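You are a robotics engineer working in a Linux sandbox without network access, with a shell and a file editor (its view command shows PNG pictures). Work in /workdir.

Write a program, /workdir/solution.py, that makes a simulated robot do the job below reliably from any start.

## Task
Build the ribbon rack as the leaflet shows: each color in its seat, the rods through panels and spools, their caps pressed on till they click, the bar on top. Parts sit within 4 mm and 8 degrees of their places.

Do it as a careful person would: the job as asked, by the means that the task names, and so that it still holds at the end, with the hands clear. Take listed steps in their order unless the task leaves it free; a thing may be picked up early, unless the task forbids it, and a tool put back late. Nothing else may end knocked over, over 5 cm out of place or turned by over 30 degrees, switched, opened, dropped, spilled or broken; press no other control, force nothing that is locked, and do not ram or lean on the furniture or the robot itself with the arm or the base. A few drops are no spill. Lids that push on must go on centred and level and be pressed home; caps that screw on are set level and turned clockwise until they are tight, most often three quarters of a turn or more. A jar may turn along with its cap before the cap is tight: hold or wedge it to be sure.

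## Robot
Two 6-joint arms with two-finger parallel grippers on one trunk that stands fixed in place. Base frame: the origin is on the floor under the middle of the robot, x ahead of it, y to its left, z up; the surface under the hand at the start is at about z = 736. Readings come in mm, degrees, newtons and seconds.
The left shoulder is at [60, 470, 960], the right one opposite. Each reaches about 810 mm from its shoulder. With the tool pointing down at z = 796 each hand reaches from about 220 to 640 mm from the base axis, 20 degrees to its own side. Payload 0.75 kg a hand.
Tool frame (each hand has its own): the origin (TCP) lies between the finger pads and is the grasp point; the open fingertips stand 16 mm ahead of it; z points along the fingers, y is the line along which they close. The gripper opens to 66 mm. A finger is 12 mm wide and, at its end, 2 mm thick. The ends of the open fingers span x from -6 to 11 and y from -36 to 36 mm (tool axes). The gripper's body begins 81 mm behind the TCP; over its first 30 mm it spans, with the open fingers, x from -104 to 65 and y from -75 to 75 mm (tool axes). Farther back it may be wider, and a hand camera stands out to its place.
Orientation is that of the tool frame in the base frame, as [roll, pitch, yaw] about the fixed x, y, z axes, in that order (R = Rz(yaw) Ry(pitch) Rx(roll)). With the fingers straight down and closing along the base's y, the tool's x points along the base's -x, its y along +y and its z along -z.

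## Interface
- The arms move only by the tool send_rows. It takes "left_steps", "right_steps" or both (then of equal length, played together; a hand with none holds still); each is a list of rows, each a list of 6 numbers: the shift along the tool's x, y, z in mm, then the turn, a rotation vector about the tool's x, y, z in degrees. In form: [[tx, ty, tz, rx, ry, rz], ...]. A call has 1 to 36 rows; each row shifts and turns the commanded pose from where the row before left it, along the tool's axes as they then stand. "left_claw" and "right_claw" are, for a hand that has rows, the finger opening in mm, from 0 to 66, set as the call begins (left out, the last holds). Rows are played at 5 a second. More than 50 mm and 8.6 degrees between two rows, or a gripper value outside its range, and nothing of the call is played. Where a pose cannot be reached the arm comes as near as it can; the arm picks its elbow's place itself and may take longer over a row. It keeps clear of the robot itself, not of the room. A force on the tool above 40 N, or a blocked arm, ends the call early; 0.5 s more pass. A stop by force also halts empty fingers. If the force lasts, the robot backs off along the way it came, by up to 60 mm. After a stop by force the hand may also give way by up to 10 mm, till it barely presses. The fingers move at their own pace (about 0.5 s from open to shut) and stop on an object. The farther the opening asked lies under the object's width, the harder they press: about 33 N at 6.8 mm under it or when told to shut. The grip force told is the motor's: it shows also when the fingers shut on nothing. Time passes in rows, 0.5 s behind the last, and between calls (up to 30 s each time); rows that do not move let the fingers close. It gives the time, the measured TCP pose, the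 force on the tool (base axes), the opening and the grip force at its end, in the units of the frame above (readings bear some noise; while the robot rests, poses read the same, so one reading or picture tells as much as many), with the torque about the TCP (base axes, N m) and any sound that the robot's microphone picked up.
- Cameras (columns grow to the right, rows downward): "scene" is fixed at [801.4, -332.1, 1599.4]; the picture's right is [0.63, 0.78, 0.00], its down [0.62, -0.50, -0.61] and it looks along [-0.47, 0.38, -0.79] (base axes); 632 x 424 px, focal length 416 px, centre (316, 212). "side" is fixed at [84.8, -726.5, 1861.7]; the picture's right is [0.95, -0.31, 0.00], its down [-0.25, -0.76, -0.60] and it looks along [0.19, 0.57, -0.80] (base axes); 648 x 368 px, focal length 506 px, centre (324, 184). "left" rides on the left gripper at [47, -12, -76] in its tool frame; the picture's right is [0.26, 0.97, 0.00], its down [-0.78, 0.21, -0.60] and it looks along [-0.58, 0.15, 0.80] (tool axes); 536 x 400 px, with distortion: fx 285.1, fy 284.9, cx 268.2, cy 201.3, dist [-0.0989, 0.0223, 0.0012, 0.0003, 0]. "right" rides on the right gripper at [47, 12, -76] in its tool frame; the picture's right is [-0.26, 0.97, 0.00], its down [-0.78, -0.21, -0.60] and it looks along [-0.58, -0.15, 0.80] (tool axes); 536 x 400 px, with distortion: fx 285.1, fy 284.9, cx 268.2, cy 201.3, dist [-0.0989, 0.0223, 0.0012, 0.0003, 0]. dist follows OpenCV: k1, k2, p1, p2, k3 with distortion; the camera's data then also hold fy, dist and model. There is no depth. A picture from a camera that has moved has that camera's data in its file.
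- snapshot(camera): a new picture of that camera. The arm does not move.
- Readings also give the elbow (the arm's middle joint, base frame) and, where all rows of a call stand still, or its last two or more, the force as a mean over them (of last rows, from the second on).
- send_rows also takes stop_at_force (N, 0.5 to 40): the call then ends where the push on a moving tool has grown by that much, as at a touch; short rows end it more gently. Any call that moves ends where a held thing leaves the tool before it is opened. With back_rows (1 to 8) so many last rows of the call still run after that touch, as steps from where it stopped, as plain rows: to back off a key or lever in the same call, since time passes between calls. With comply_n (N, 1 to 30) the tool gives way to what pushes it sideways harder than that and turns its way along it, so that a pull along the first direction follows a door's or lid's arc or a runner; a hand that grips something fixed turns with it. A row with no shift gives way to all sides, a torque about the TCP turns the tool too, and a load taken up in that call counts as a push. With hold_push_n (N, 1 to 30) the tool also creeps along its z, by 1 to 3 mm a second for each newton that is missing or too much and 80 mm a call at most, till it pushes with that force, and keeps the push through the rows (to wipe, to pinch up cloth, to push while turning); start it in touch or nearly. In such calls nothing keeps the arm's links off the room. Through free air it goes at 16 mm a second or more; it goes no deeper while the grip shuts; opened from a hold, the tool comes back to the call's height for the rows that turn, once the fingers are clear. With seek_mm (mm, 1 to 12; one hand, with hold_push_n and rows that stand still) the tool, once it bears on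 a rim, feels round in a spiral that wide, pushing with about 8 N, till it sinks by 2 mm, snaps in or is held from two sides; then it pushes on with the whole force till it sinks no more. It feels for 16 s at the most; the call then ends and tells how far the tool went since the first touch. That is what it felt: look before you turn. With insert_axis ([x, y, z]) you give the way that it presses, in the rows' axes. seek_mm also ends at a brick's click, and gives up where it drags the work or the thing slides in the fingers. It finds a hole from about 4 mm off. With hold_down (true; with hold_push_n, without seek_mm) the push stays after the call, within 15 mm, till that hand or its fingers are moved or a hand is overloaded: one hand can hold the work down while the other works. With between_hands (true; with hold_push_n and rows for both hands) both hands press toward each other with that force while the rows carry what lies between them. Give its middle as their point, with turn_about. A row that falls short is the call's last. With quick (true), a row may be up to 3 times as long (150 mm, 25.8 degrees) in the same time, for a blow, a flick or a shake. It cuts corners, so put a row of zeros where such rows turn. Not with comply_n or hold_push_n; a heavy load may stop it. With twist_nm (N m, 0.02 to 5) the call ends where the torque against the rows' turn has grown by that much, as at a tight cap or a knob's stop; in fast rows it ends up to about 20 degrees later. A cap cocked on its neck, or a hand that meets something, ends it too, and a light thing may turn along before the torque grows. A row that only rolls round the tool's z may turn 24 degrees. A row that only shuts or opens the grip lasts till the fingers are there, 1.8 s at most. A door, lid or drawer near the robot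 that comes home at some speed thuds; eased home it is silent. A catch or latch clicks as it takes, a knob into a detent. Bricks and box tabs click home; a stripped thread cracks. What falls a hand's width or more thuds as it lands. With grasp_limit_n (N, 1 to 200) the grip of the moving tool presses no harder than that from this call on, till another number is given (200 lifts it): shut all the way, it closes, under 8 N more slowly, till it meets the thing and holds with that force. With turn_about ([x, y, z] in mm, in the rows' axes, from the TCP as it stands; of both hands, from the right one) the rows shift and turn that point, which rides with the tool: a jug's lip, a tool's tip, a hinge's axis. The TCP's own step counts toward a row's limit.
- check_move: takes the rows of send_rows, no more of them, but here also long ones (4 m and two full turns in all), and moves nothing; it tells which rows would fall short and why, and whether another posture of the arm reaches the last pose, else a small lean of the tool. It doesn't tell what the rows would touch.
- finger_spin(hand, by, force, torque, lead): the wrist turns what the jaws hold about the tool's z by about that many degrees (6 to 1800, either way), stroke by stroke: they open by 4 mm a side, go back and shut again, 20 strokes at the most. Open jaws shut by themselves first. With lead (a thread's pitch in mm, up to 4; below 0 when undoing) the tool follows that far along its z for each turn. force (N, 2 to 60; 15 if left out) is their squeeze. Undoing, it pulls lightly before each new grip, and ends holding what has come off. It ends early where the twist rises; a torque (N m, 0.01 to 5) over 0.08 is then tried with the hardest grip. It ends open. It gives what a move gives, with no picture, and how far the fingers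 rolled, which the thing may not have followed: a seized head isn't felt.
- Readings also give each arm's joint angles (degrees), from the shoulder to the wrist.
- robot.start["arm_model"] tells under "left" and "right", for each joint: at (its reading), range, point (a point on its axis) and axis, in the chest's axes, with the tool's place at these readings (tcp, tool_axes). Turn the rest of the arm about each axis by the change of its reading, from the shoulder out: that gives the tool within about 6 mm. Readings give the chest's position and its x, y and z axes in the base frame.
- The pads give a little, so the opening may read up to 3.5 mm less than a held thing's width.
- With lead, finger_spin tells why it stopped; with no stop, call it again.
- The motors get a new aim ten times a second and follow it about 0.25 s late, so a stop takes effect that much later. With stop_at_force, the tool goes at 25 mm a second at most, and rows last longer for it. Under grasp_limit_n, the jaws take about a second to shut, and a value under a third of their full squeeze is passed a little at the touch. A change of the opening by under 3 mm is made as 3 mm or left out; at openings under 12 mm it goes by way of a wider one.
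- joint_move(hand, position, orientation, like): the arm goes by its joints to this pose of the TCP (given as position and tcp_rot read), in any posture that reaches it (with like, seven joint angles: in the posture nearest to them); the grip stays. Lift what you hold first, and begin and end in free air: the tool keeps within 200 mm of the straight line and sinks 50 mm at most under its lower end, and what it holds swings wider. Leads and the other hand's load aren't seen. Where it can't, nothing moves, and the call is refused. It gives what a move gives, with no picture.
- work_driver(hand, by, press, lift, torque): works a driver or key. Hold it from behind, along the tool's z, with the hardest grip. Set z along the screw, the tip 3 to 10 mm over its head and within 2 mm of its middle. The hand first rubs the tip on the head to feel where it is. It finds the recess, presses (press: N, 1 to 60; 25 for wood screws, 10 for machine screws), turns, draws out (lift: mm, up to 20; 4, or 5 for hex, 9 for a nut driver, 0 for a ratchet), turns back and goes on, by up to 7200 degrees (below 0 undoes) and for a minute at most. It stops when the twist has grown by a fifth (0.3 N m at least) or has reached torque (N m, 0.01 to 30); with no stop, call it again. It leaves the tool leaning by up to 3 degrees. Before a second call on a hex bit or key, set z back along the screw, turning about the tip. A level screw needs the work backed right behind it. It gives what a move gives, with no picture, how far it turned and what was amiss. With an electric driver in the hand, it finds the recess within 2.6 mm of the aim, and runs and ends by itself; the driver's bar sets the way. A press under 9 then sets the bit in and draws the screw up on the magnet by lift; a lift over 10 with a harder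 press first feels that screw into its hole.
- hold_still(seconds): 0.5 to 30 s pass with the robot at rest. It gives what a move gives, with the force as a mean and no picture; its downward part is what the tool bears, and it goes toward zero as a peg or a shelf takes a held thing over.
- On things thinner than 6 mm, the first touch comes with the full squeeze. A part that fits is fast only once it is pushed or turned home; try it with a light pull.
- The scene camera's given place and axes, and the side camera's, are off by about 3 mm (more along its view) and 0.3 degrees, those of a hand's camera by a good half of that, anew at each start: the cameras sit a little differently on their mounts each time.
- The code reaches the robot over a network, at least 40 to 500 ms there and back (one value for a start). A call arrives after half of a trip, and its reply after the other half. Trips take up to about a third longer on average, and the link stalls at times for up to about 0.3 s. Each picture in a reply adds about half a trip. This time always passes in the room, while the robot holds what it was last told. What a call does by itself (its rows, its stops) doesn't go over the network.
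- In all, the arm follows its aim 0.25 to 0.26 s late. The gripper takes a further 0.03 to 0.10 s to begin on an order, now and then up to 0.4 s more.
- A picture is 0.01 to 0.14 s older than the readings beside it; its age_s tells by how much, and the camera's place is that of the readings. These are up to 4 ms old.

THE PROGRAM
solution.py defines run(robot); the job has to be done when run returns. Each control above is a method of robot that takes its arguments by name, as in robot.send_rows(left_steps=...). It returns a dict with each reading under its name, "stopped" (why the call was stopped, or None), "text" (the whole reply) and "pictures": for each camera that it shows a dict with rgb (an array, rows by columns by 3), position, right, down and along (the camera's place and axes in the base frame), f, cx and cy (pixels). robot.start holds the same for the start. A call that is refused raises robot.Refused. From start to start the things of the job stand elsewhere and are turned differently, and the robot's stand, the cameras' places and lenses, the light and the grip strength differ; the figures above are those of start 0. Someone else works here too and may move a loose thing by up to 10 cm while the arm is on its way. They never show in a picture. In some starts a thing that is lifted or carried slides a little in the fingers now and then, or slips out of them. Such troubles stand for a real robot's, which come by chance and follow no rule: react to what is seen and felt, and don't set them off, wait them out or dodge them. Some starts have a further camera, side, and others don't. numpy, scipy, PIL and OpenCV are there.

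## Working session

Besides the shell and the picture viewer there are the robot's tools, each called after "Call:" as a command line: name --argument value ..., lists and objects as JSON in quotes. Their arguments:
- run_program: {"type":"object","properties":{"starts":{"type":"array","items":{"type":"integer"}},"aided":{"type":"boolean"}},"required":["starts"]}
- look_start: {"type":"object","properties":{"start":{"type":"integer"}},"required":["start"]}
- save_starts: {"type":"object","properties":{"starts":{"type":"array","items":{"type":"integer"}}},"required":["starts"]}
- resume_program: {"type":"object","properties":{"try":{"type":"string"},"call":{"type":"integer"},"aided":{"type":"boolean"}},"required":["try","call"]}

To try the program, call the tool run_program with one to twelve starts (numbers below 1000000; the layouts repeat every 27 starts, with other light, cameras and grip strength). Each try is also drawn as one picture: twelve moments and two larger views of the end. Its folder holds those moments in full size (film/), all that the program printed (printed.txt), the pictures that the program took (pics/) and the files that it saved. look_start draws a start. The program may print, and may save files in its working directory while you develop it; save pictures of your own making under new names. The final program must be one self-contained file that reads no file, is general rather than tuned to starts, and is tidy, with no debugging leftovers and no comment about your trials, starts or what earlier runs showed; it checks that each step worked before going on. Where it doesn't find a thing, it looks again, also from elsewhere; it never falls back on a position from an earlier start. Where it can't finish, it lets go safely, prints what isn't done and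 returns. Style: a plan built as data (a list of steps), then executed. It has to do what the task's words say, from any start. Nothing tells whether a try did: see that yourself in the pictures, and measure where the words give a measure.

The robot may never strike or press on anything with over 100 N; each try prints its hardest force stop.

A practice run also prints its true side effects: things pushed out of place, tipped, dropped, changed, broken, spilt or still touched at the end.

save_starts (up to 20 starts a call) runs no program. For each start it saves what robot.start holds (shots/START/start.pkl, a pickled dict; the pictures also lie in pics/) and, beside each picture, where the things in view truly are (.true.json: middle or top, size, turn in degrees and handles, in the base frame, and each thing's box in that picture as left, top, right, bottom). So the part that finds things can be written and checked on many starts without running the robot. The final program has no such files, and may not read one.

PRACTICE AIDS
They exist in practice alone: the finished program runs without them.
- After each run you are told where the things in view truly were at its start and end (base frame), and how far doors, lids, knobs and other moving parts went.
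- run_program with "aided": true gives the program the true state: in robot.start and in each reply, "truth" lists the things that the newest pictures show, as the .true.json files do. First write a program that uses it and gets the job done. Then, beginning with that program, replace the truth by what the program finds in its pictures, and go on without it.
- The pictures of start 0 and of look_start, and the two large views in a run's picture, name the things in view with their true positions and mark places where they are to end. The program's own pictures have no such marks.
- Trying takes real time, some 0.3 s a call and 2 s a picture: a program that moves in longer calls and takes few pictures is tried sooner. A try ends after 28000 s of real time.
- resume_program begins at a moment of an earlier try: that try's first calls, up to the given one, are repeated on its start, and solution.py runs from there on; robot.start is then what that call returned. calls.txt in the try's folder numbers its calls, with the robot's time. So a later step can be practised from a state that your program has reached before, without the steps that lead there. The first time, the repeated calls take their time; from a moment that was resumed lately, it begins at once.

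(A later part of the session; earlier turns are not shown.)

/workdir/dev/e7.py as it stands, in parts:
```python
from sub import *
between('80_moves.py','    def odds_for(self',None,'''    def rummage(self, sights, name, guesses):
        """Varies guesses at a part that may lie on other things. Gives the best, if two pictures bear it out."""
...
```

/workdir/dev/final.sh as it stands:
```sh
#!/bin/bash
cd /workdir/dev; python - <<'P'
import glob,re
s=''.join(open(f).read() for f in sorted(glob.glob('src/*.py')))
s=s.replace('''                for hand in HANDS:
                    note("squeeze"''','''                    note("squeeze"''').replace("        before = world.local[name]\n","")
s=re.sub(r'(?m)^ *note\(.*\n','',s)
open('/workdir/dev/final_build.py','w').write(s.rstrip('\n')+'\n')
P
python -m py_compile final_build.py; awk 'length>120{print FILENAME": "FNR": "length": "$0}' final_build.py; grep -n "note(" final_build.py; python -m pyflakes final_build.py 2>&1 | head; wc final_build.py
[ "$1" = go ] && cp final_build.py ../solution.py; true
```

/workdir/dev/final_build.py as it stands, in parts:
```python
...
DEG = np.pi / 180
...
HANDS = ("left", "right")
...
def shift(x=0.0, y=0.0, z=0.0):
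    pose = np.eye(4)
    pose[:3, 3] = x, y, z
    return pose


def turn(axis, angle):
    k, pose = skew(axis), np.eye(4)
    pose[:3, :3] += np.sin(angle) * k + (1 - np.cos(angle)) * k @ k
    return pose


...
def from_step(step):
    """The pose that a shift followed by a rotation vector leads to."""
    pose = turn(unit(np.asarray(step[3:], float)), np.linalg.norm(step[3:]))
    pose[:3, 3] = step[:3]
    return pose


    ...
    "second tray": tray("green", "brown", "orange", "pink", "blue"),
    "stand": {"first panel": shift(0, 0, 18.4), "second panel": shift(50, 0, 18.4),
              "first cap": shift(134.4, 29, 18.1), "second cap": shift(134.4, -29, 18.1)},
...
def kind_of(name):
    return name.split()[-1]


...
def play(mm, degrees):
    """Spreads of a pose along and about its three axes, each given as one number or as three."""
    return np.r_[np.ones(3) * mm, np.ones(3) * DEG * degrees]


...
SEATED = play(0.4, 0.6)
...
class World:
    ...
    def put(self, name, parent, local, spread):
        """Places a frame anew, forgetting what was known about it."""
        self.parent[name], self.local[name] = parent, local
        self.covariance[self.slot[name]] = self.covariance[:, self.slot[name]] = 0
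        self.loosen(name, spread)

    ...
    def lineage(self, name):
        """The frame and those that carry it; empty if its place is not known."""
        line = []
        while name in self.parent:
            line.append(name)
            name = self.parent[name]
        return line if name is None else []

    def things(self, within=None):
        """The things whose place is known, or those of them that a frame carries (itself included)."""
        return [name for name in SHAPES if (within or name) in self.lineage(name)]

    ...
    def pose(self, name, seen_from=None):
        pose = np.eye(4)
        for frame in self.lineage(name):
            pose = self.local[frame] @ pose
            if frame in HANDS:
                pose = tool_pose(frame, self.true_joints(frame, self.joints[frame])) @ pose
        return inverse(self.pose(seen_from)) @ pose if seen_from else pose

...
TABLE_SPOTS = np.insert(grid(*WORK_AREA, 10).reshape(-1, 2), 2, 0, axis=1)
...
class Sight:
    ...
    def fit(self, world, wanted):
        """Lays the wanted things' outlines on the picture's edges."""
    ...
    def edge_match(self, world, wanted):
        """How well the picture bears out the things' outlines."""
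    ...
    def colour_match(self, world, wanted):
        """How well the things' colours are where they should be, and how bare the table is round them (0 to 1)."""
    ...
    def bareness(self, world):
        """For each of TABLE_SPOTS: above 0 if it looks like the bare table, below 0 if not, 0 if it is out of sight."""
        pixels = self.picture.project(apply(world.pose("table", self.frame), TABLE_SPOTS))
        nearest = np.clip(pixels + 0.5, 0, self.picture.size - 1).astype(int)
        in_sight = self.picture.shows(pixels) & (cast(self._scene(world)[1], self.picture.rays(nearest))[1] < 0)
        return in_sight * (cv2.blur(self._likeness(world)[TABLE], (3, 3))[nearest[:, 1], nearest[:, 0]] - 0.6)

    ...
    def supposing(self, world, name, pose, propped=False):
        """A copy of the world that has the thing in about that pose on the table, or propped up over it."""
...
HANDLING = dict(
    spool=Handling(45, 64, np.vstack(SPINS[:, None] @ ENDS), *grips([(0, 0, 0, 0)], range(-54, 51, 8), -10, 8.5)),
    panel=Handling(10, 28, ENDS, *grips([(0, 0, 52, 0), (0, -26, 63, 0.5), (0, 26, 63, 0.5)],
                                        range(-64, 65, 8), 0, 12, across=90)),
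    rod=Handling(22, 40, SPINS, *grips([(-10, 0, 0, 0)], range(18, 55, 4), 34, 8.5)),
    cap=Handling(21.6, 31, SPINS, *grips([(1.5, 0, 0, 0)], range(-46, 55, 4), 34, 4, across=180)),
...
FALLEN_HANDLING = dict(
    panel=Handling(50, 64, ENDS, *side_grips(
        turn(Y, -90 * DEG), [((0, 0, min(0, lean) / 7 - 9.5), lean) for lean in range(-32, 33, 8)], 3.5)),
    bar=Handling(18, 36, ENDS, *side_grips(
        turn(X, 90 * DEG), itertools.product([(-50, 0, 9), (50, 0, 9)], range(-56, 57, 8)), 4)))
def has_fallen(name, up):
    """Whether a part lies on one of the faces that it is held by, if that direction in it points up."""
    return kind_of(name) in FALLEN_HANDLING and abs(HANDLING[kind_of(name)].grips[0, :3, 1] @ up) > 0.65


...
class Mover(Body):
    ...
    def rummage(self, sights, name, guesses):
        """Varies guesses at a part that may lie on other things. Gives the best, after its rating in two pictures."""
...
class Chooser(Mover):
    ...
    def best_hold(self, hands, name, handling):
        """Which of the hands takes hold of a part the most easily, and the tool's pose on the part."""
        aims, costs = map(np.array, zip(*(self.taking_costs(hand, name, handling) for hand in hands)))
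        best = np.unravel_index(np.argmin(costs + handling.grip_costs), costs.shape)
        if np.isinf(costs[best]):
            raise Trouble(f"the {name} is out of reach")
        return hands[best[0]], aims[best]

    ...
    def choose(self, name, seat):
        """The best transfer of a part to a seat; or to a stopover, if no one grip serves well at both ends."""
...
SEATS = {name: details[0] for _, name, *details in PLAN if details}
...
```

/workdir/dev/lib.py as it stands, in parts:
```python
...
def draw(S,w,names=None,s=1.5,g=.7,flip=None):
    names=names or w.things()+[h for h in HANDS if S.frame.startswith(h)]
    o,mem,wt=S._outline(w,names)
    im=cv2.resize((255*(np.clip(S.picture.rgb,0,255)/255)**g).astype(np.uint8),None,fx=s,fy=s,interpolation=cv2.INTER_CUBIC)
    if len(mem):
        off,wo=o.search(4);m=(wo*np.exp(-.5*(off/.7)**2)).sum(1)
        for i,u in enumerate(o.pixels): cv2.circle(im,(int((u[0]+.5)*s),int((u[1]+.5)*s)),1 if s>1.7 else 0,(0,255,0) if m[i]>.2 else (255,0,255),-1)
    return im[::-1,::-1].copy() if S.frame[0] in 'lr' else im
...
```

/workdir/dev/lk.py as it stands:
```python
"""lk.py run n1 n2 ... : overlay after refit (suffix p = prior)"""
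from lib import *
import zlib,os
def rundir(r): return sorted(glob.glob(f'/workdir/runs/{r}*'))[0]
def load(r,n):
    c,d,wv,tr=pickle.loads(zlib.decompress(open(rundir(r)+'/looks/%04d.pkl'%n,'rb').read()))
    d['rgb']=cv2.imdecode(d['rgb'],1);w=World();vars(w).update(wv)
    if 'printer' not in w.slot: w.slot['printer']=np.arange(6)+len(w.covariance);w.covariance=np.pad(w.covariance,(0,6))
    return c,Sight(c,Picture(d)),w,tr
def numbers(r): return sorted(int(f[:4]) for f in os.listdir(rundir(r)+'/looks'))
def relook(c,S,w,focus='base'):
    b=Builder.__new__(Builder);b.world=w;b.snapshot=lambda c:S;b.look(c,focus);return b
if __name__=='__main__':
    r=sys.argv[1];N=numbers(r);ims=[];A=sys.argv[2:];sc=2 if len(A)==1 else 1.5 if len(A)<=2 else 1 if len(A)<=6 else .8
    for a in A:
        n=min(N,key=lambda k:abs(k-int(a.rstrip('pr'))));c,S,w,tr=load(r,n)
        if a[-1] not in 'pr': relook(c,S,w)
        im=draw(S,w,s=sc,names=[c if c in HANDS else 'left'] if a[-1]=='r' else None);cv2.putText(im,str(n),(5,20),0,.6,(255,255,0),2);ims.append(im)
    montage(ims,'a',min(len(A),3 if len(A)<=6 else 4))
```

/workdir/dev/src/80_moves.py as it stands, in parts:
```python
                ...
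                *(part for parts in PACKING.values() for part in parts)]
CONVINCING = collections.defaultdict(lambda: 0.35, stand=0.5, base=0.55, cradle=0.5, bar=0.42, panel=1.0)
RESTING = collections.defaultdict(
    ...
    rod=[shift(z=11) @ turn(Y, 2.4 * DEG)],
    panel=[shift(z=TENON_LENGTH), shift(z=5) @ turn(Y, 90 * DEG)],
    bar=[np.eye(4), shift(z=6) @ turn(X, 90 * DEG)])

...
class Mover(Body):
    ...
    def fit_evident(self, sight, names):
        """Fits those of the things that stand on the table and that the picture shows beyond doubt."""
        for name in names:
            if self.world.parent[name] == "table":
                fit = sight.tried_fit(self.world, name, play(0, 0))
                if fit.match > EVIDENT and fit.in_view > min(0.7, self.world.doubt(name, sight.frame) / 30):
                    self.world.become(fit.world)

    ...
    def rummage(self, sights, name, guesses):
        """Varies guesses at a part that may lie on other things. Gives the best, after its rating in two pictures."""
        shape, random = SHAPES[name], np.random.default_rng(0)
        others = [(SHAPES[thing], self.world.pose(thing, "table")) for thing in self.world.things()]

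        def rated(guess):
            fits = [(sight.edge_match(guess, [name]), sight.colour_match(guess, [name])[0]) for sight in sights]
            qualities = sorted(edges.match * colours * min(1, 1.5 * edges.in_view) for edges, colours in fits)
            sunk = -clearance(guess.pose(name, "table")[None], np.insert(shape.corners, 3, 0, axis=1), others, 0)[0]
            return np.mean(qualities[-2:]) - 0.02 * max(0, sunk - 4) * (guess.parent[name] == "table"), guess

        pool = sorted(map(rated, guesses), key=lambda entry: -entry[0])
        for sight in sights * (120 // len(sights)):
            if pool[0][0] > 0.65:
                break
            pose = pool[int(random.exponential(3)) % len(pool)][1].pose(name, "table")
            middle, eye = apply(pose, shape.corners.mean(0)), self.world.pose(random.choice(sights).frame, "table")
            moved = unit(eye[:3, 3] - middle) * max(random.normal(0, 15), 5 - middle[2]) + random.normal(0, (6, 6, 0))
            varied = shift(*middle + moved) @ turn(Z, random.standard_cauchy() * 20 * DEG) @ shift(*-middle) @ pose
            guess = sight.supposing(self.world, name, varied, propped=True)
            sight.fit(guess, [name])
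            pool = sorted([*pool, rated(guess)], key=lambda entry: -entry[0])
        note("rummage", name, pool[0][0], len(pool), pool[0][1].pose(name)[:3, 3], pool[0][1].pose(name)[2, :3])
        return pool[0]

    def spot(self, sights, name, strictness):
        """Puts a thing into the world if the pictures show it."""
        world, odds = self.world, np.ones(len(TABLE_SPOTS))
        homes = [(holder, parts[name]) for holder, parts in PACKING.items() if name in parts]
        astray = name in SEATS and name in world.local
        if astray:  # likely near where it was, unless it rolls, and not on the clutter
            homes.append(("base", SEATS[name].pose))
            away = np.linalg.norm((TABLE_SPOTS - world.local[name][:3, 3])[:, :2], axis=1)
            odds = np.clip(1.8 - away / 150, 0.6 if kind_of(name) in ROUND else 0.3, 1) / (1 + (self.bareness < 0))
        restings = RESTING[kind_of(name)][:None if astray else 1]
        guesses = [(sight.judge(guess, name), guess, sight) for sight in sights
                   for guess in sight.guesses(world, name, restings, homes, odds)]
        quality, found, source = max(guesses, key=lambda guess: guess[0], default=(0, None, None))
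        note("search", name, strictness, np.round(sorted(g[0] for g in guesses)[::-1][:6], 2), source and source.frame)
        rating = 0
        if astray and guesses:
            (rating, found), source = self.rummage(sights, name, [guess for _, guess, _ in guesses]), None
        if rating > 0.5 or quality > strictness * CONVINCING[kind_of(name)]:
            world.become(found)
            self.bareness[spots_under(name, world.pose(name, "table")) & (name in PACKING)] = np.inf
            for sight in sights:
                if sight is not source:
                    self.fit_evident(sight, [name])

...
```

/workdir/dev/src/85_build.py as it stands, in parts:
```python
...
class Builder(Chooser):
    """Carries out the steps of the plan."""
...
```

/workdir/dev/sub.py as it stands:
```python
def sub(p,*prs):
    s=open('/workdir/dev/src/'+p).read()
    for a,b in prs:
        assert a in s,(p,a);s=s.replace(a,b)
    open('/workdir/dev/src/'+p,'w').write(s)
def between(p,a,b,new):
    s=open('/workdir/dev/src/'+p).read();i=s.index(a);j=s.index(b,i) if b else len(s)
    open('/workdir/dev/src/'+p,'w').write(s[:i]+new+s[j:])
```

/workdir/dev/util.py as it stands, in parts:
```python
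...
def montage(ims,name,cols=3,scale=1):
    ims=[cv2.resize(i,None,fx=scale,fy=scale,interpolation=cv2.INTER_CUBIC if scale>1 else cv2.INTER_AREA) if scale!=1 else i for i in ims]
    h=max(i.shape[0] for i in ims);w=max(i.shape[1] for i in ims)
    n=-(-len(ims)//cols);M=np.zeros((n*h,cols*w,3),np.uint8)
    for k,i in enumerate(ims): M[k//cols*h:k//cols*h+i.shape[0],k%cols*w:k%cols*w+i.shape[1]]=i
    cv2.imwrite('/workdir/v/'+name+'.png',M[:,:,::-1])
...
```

```bash
cd /workdir/runs; r=$(ls | tail -1); echo $r; grep -E "search|rummage|STEP|TROUBLE" $r/log.txt | cut -c1-140 | tail -32
```

```text
062_start132
[256] search base 1 [0.33 0.28 0.23 0.16 0.13 0.09] left camera
[256] search stand 1 [0.47 0.41 0.34 0.28 0.28 0.12] side camera
[256] search stand 1 [0.47 0.42 0.34 0.28 0.28 0.21] side camera
[262] search base 1 [0.09 0.01 0.01 0.   0.   0.  ] scene camera
[262] search stand 1 [0.44 0.42 0.27 0.13 0.1  0.06] side camera
[262] search stand 1 [0.44 0.41 0.1  0.06 0.06 0.02] side camera
[268] search base 0.95 [0.01 0.   0.   0.   0.   0.  ] right camera
[268] search stand 0.95 [0.32 0.27 0.18 0.14 0.14 0.05] scene camera
[268] search stand 0.95 [0.32 0.28 0.11 0.06 0.03 0.02] scene camera
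[274] search base 0.87 [0.35 0.32 0.29 0.14 0.11 0.1 ] left camera
[274] search stand 0.87 [0.46 0.41 0.28 0.27 0.24 0.12] side camera
[280] search base 0.78 [0.21 0.03 0.02 0.01 0.01 0.01] left camera
[286] search base 0.70 [0.14 0.   0.   0.   0.   0.  ] side camera
[292] search base 0.62 [0.35 0.18 0.12 0.11 0.06 0.03] side camera
[292] STEP 11 set_in ['first panel'] real 704 t 652.90
[298] search first panel 1 [0.24 0.14 0.1  0.1  0.09 0.08] left camera
[298] rummage first panel 0.20 159 [675.46 258.5  747.77] [-1.    0.01  0.01]
[304] search first panel 1 [0.1  0.09 0.08 0.06 0.05 0.05] scene camera
[304] rummage first panel 0.22 158 [434.8  -71.81 777.89] [-0.05  0.02  1.  ]
[310] search first panel 1 [0.2  0.2  0.15 0.09 0.08 0.06] left camera
[310] rummage first panel 0.19 157 [ 605.83 -106.54  762.69] [-1.    0.03 -0.04]
[316] search first panel 0.95 [0.07 0.06 0.06 0.05 0.04 0.04] scene camera
[316] rummage first panel 0.17 156 [504.04 213.34 756.12] [-0.   -0.03  1.  ]
[322] search first panel 0.87 [0.15 0.12 0.11 0.1  0.08 0.08] right camera
[322] rummage first panel 0.16 159 [442.16 -89.3  756.5 ] [0. 0. 1.]
[328] search first panel 0.78 [0.11 0.09 0.08 0.07 0.07 0.07] side camera
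[328] rummage first panel 0.17 159 [687.08 -41.42 755.63] [ 0.05 -0.08  1.  ]
[334] search first panel 0.70 [0.09 0.08 0.07 0.06 0.06 0.05] scene camera
[334] rummage first panel 0.16 157 [668.98 -23.91 766.46] [ 0.   -0.03  1.  ]
[340] search first panel 0.62 [0.13 0.13 0.11 0.11 0.1  0.09] left camera
[340] rummage first panel 0.17 157 [717.54 277.42 761.09] [-0.   -0.01  1.  ]
[340] TROUBLE cannot find the first panel
```

```bash
cd /workdir/runs; for r in 054_start131 058_start136 062_start132; do echo $r; grep -E "search (base|bar)" $r/log.txt | cut -c1-100 | head -11; done; grep -l "base is not where" 0[3-5]*/printed.txt; grep -E "search" 062_start132/log.txt | head -12 | cut -c1-100
```

```text
054_start131
[493] search base 1 [0.36 0.17 0.15 0.07 0.04 0.01] side camera
[493] search bar 1 [0.63 0.58 0.57 0.55 0.24 0.12] right camera
[499] search base 1 [0.41 0.4  0.24 0.16 0.1  0.08] right camera
[505] search base 1 [0.4  0.34 0.16 0.12 0.04 0.04] side camera
[511] search base 0.95 [0.4  0.34 0.16 0.12 0.01 0.  ] side camera
[517] search base 0.87 [0.41 0.28 0.16 0.12 0.02 0.02] side camera
[523] search base 0.78 [0.41 0.35 0.16 0.12 0.07 0.04] side camera
[529] search base 0.70 [0.4  0.35 0.16 0.12 0.01 0.01] side camera
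058_start136
[507] search base 1 [0.45 0.17 0.08 0.01 0.01 0.  ] scene camera
[507] search bar 1 [0.49 0.41 0.38 0.27 0.1  0.09] scene camera
[513] search base 1 [0.43 0.38 0.3  0.15 0.12 0.01] scene camera
[519] search base 1 [0.43 0.16 0.02 0.02 0.02 0.01] scene camera
[525] search base 0.95 [0.44 0.21 0.16 0.08 0.02 0.01] scene camera
[531] search base 0.87 [0.43 0.29 0.16 0.12 0.09 0.07] scene camera
[537] search base 0.78 [0.42 0.16 0.03 0.02 0.02 0.01] scene camera
[543] search base 0.70 [0.43 0.35 0.16 0.15 0.02 0.01] scene camera
062_start132
[250] search base 1 [0.42 0.3  0.17 0.15 0.14 0.05] side camera
[250] search bar 1 [0.68 0.66 0.24 0.2  0.13 0.13] left camera
[256] search base 1 [0.33 0.28 0.23 0.16 0.13 0.09] left camera
[262] search base 1 [0.09 0.01 0.01 0.   0.   0.  ] scene camera
[268] search base 0.95 [0.01 0.   0.   0.   0.   0.  ] right camera
[274] search base 0.87 [0.35 0.32 0.29 0.14 0.11 0.1 ] left camera
[280] search base 0.78 [0.21 0.03 0.02 0.01 0.01 0.01] left camera
[286] search base 0.70 [0.14 0.   0.   0.   0.   0.  ] side camera
[292] search base 0.62 [0.35 0.18 0.12 0.11 0.06 0.03] side camera
031_start43/printed.txt
[250] search base 1 [0.42 0.3  0.17 0.15 0.14 0.05] side camera
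[250] search bar 1 [0.68 0.66 0.24 0.2  0.13 0.13] left camera
[250] search stand 1 [0.46 0.46 0.42 0.1  0.1  0.09] side camera
[250] search cradle 1 [0.52 0.07 0.07 0.07 0.07 0.07] left camera
[250] search printer 1 [0.6  0.23 0.08 0.06 0.06 0.02] scene camera
[250] search stand 1 [0.45 0.42 0.29 0.11 0.1  0.09] side camera
[250] search first tray 1 [0.54 0.52 0.46 0.45 0.41 0.41] left camera
[250] search second tray 1 [0.46 0.46 0.41 0.29 0.29 0.29] side camera
[256] search base 1 [0.33 0.28 0.23 0.16 0.13 0.09] left camera
[256] search stand 1 [0.47 0.41 0.34 0.28 0.28 0.12] side camera
[256] search stand 1 [0.47 0.42 0.34 0.28 0.28 0.21] side camera
[262] search base 1 [0.09 0.01 0.01 0.   0.   0.  ] scene camera
```

```bash
cd /workdir/dev && PYTHONPATH=. python - <<'E'
from sub import *
sub('80_moves.py',('''            varied = shift(*middle + moved) @ turn(Z, random.standard_cauchy() * 20 * DEG) @ shift(*-middle) @ pose
''','''            turned = from_step(play(0, (12, 12, 20)) * random.standard_cauchy(6))
            varied = shift(*middle + moved) @ turned @ shift(*-middle) @ pose
'''),('''        if rating > 0.5 or quality > strictness * CONVINCING[kind_of(name)]:
''','''        kind = "rack" if name == "base" and "base" in world.parent.values() else kind_of(name)
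        if rating > 0.5 or quality > strictness * CONVINCING[kind]:
'''),('stand=0.5, base=0.55, cradle','stand=0.5, base=0.55, rack=0.37, cradle'))
E
cat > t_rum.py <<'E'
from lk import *
import lib
def note(*a):
    if a[0] in('rummage',): print(*a,flush=True)
lib.note=note
r='062'
for n in map(int,sys.argv[1:]):
    L=[load(r,k) for k in range(n-3,n+1)];w=L[-1][2];S=[l[1] for l in L]
    w.put('base','table',shift(487,132,0)@turn(Z,-93*DEG),play((3,3,0),(0,0,1)))
    b=Builder.__new__(Builder);b.world=w;b.bareness=pickle.load(open(rundir(r)+'/ck11.pkl','rb'))[4]['bareness']
    b.bareness[np.linalg.norm(TABLE_SPOTS[:,:2]-(440,-100),axis=1)<90]=1
    for s in S: b.fit_evident(s,w.things())
    t=time.time();b.spot(S,'first panel',1);print(n,'found' if w.lineage('first panel') else '-', '%.0fs'%(time.time()-t),flush=True)
E
export OMP_NUM_THREADS=1 OPENBLAS_NUM_THREADS=1; (python t_rum.py 298 304 310 316 > /tmp/o1.txt 2>&1 & python t_rum.py 322 328 334 340 > /tmp/o2.txt 2>&1; wait); tail -12 /tmp/o1.txt /tmp/o2.txt 2>/dev/null || (tail -n 12 /tmp/o1.txt; tail -n 12 /tmp/o2.txt)
```

```text
rummage first panel 0.29516990016151723 160 [391.23   4.3  765.56] [-0.22  0.41  0.88]
298 - 22s
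rummage first panel 0.2054656624646361 157 [498.67 217.36 758.76] [ 0.01 -0.01  1.  ]
304 - 22s
rummage first panel 0.17783121791252823 157 [609.06 -99.11 746.38] [-1.  0.  0.]
310 - 17s
rummage first panel 0.14673271608777738 156 [ 435.34 -443.04  781.87] [-0.33  0.38  0.86]
316 - 18s
rummage first panel 0.29068197516681776 159 [ 435.71 -114.98  784.74] [ 0.54 -0.46  0.7 ]
322 - 23s
rummage first panel 0.26214321074505453 160 [629.72 -80.38 802.51] [-0.66 -0.62  0.42]
328 - 21s
rummage first panel 0.14764555785251582 156 [698.72 -60.88 835.01] [ 0.48  0.63 -0.61]
334 - 16s
rummage first panel 0.3553131485411595 157 [726.71 267.42 754.18] [ 0.28 -0.    0.96]
340 - 19s
```

```bash
cd /workdir/dev && cat > t_rum2.py <<'E'
from lk import *
import lib
lib.note=lambda *a: print(*a,flush=True) if a[0] in('rummage','hold') else None
r='062'
def setup(n):
    L=[load(r,k) for k in range(n-3,n+1)];w=L[-1][2];S=[l[1] for l in L]
    w.put('base','table',shift(487,132,0)@turn(Z,-93*DEG),play((3,3,0),(0,0,1)))
    b=Builder.__new__(Builder);b.world=w;b.bareness=pickle.load(open(rundir(r)+'/ck11.pkl','rb'))[4]['bareness']
    for s in S: b.fit_evident(s,w.things())
    return b,S
if __name__=='__main__':
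  b,S=setup(304);w=b.world;print(w.pose('stand')[:3,3],w.pose('table')[2,3])
  rng=np.random.default_rng(int(sys.argv[1]));G=[]
  for i in range(250):
    R=np.eye(4);R[:3,:3]=Rotation.from_rotvec(rng.normal(0,.5,3)).as_matrix()
    P=shift(*np.r_[438,-104,51]+rng.normal(0,4,3))@R@turn(Z,-48*DEG)@shift(z=-33)
    s=S[(0,2)[i%2]];g=s.supposing(w,'first panel',P,True);s.fit(g,['first panel']);G.append(g)
  q,f=b.rummage(S,'first panel',G);pickle.dump(f.local['first panel'],open('/tmp/pp%s.pkl'%sys.argv[1],'wb'))
  print([(s.frame,np.round(s.edge_match(f,['first panel'])[:2],2),round(s.colour_match(f,['first panel'])[0],2)) for s in S])
  if sys.argv[1]=='0': montage([draw(s,f,['first panel','second panel','stand'],s=1.2) for s in S[:3]],'a',2)
  b.world=f;t=b.choose('first panel',SEATS['first panel']);print(t.cost,t.hand,t.seat.holder,has_fallen('first panel',f.pose('first panel')[2,:3]))
E
export OMP_NUM_THREADS=1 OPENBLAS_NUM_THREADS=1; (python t_rum2.py 0 > /tmp/o1.txt 2>&1 & python t_rum2.py 1 > /tmp/o2.txt 2>&1; wait); tail -n 12 /tmp/o1.txt; tail -n 12 /tmp/o2.txt
```

```text
[495.79 -47.83 741.25] 741.2499893857031
rummage first panel 0.594944123139456 370 [437.34 -77.86 770.86] [-0.75  0.3   0.59]
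[('side camera', array([0.82, 0.96]), np.float64(0.76)), ('scene camera', array([0.8 , 0.94]), np.float64(0.71)), ('right camera', array([0.84, 0.98]), np.float64(0.63)), ('left camera', array([0.82, 0.37]), np.float64(0.83))]
14.84872084351851 right stand True
[495.79 -47.83 741.25] 741.2499893857031
rummage first panel 0.6230891358583841 370 [436.5  -78.81 771.95] [-0.75  0.29  0.6 ]
[('side camera', array([0.86, 0.97]), np.float64(0.79)), ('scene camera', array([0.81, 0.95]), np.float64(0.7)), ('right camera', array([0.82, 0.97]), np.float64(0.67)), ('left camera', array([0.82, 0.36]), np.float64(0.84))]
14.806314076927976 right stand True
```

View /workdir/v/a.png

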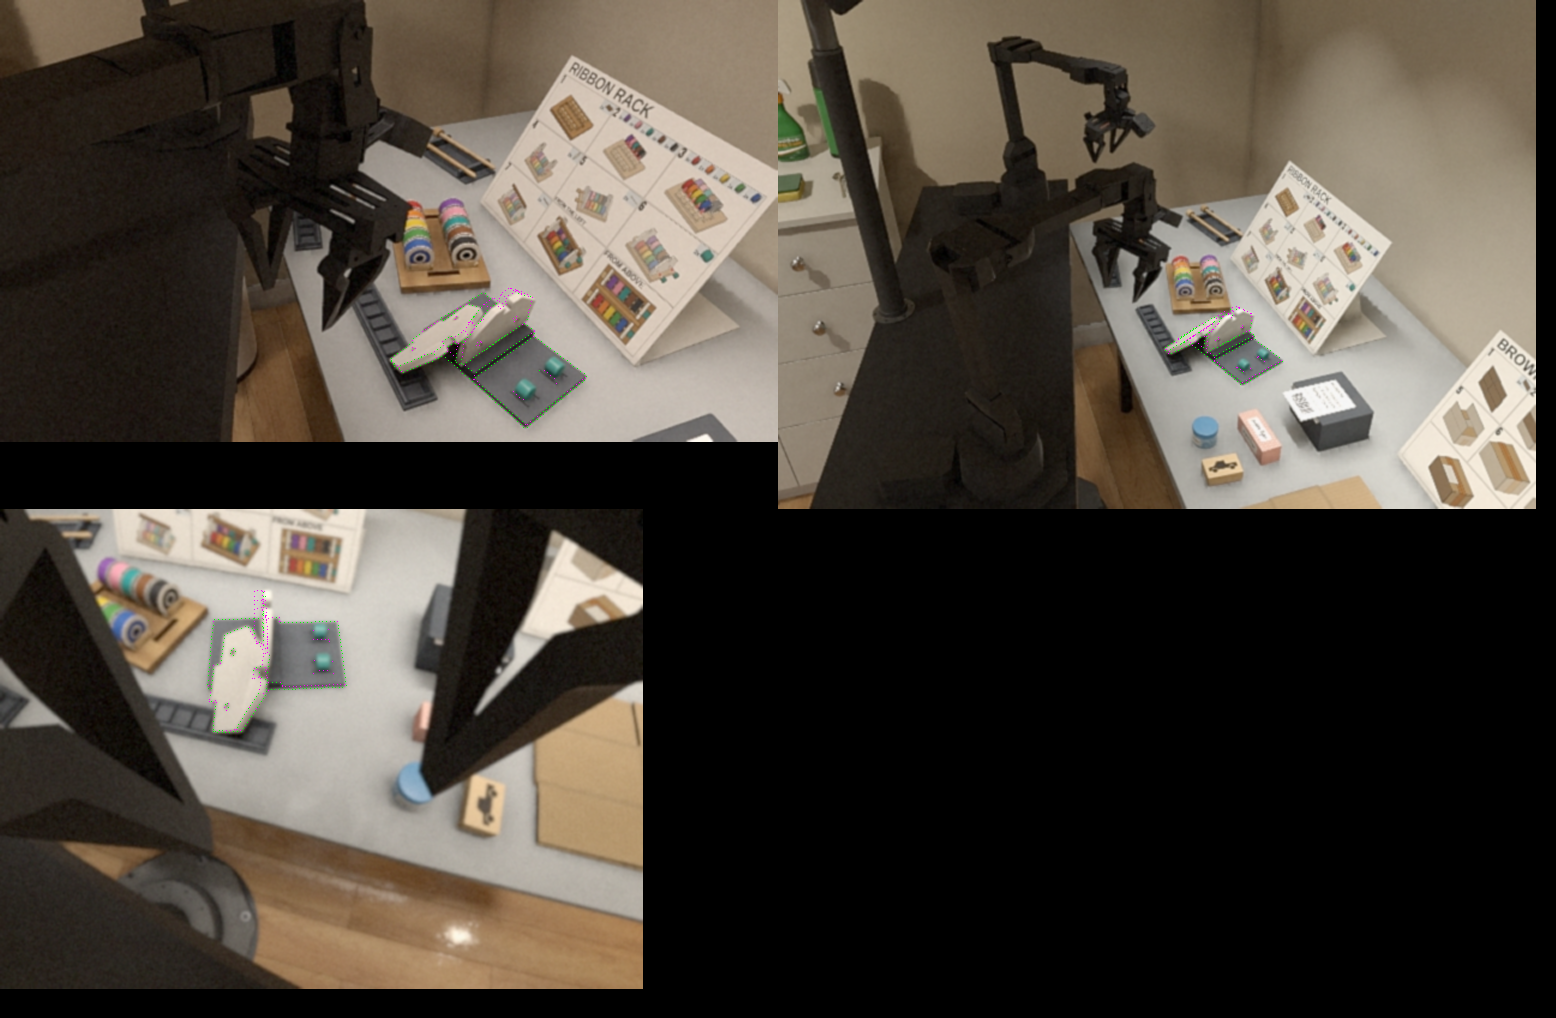

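```bash
cd /workdir/dev && PYTHONPATH=. python - <<'E'
from sub import *
sub('80_moves.py',('''shift(z=5) @ turn(Y, 90 * DEG)],
''','''shift(z=5) @ turn(Y, 90 * DEG), shift(z=22) @ turn(Y, 50 * DEG)],
'''),('(12, 12, 20)','(7, 7, 20)'))
E
export OMP_NUM_THREADS=1 OPENBLAS_NUM_THREADS=1; (python t_rum.py 298 304 310 316 > /tmp/o1.txt 2>&1 & python t_rum.py 322 328 334 340 > /tmp/o2.txt 2>&1; wait); tail -n 12 /tmp/o1.txt; tail -n 12 /tmp/o2.txt
cat > t_rum3.py <<'E'
from t_rum2 import *
b,S=setup(304);w=b.world;w.put('first panel','table',pickle.load(open('/tmp/pp1.pkl','rb')),SEATED)
for H in (FALLEN_HANDLING['panel'],HANDLING['panel']):
    try:
        h,a=b.best_hold(HANDS,'first panel',H);T=w.pose('first panel')@a;print(h,T[:3,3],T[:3,2])
    except Trouble as e: print(e)
E
python t_rum3.py 2>&1 | tail
```

```text
rummage first panel 0.32385281976956243 172 [412.51 -99.54 772.17] [-0.75 -0.08  0.66]
298 - 25s
rummage first panel 0.33594086588478883 168 [420.66 -82.8  763.26] [-0.77 -0.    0.64]
304 - 25s
rummage first panel 0.3937526980766138 169 [430.27 -85.12 767.85] [-0.73 -0.25  0.64]
310 - 20s
rummage first panel 0.31198969319054204 166 [ 488.21 -380.37  785.08] [0.57 0.05 0.82]
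316 - 20s
rummage first panel 0.34630972561015255 171 [420.45 -83.61 763.5 ] [-0.77  0.    0.64]
322 - 25s
rummage first panel 0.39319981468735143 171 [417.57 -85.61 763.71] [-0.65  0.04  0.76]
328 - 25s
rummage first panel 0.14981349500666563 166 [693.75 -51.55 759.1 ] [-0.66  0.11  0.74]
334 - 18s
rummage first panel 0.3721720069052883 166 [417.52 -85.73 763.63] [-0.77  0.    0.64]
340 - 22s
hold 1.9567280350045526 (np.int64(0), np.int64(0), np.int64(6))
left [430.42 -68.94 778.17] [ 0.42 -0.38 -0.82]
hold 1.148692477275542 (np.int64(1), np.int64(0), np.int64(8))
right [ 446.6  -121.95  806.34] [-0.13  0.79 -0.6 ]
```

```bash
cd /workdir/dev && PYTHONPATH=. python - <<'E'
from sub import *
sub('80_moves.py',('''            turned = from_step(play(0, (7, 7, 20)) * random.standard_cauchy(6))
''','''            turned = turn(random.choice([Z, *pose[:3, :3].T]), random.standard_cauchy() * 20 * DEG)
'''),('sights * (120 // len(sights))','sights * (240 // len(sights))'))
E
export OMP_NUM_THREADS=1 OPENBLAS_NUM_THREADS=1; (python t_rum.py 298 304 310 316 > /tmp/o1.txt 2>&1 & python t_rum.py 322 328 334 340 > /tmp/o2.txt 2>&1; wait); tail -n 12 /tmp/o1.txt; tail -n 12 /tmp/o2.txt; grep -H "rummage" ../runs/04[0-8]*/log.txt | awk '{k=$1; sub(/\/log.*/,"",k); n=$3; if(n=="first"||n=="second"||$4=="spool"){n=n" "$4; q=$5}else q=$4; a[k" "n]=a[k" "n]" "substr($1,index($1,"["))q} END{for(k in a) print k, substr(a[k],1,110)}' | sort
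```

```text
rummage first panel 0.6219140246778555 292 [436.82 -81.67 774.16] [-0.74  0.31  0.6 ]
298 found 36s
rummage first panel 0.6220222802973739 288 [436.72 -81.85 774.5 ] [-0.74  0.31  0.6 ]
304 found 39s
rummage first panel 0.6132695896474056 289 [437.1  -84.12 776.17] [-0.73  0.31  0.61]
310 found 30s
rummage first panel 0.1389410366094168 286 [ 457.48 -398.33  768.04] [ 0.01 -0.07  1.  ]
316 - 28s
rummage first panel 0.6413576199142026 291 [438.47 -76.6  767.81] [-0.73  0.31  0.61]
322 found 39s
rummage first panel 0.6445034749360321 291 [436.74 -83.76 775.95] [-0.74  0.31  0.6 ]
328 found 37s
rummage first panel 0.14553085658766454 286 [660.49 -37.19 757.77] [-0.98 -0.2  -0.04]
334 - 24s
rummage first panel 0.6546482663028634 87 [437.49 -82.86 774.54] [-0.73  0.31  0.61]
340 found 17s
../runs/040_start43 first panel  [343]0.26 [349]0.27 [355]0.25 [361]0.63
../runs/041_start51 first panel  [260]0.30 [266]0.64
../runs/042_start55 bar  [706]0.14 [712]0.66
../runs/042_start55 first panel  [274]0.42 [280]0.49 [286]0.21 [292]0.22 [298]0.28 [304]0.55
../runs/042_start55 second panel  [346]0.31 [352]0.38 [358]0.33 [364]0.37 [370]0.40 [376]0.42 [382]0.24 [388]0.35 [400]0.41 [406]0.34 [412]0.31
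../runs/047_start73 bar  [554]0.71
../runs/048_start73 bar  [567]0.41
```

```bash
cd /workdir/dev && ./final.sh go; wc -l /workdir/solution.py; grep -n "open(\|pickle\|note(" /workdir/solution.py | head; python -c "import ast;ast.parse(open('/workdir/solution.py').read())"
```

```text
python3.13: No module named pyflakes
  2100  13185 112168 final_build.py
2100 /workdir/solution.py
```

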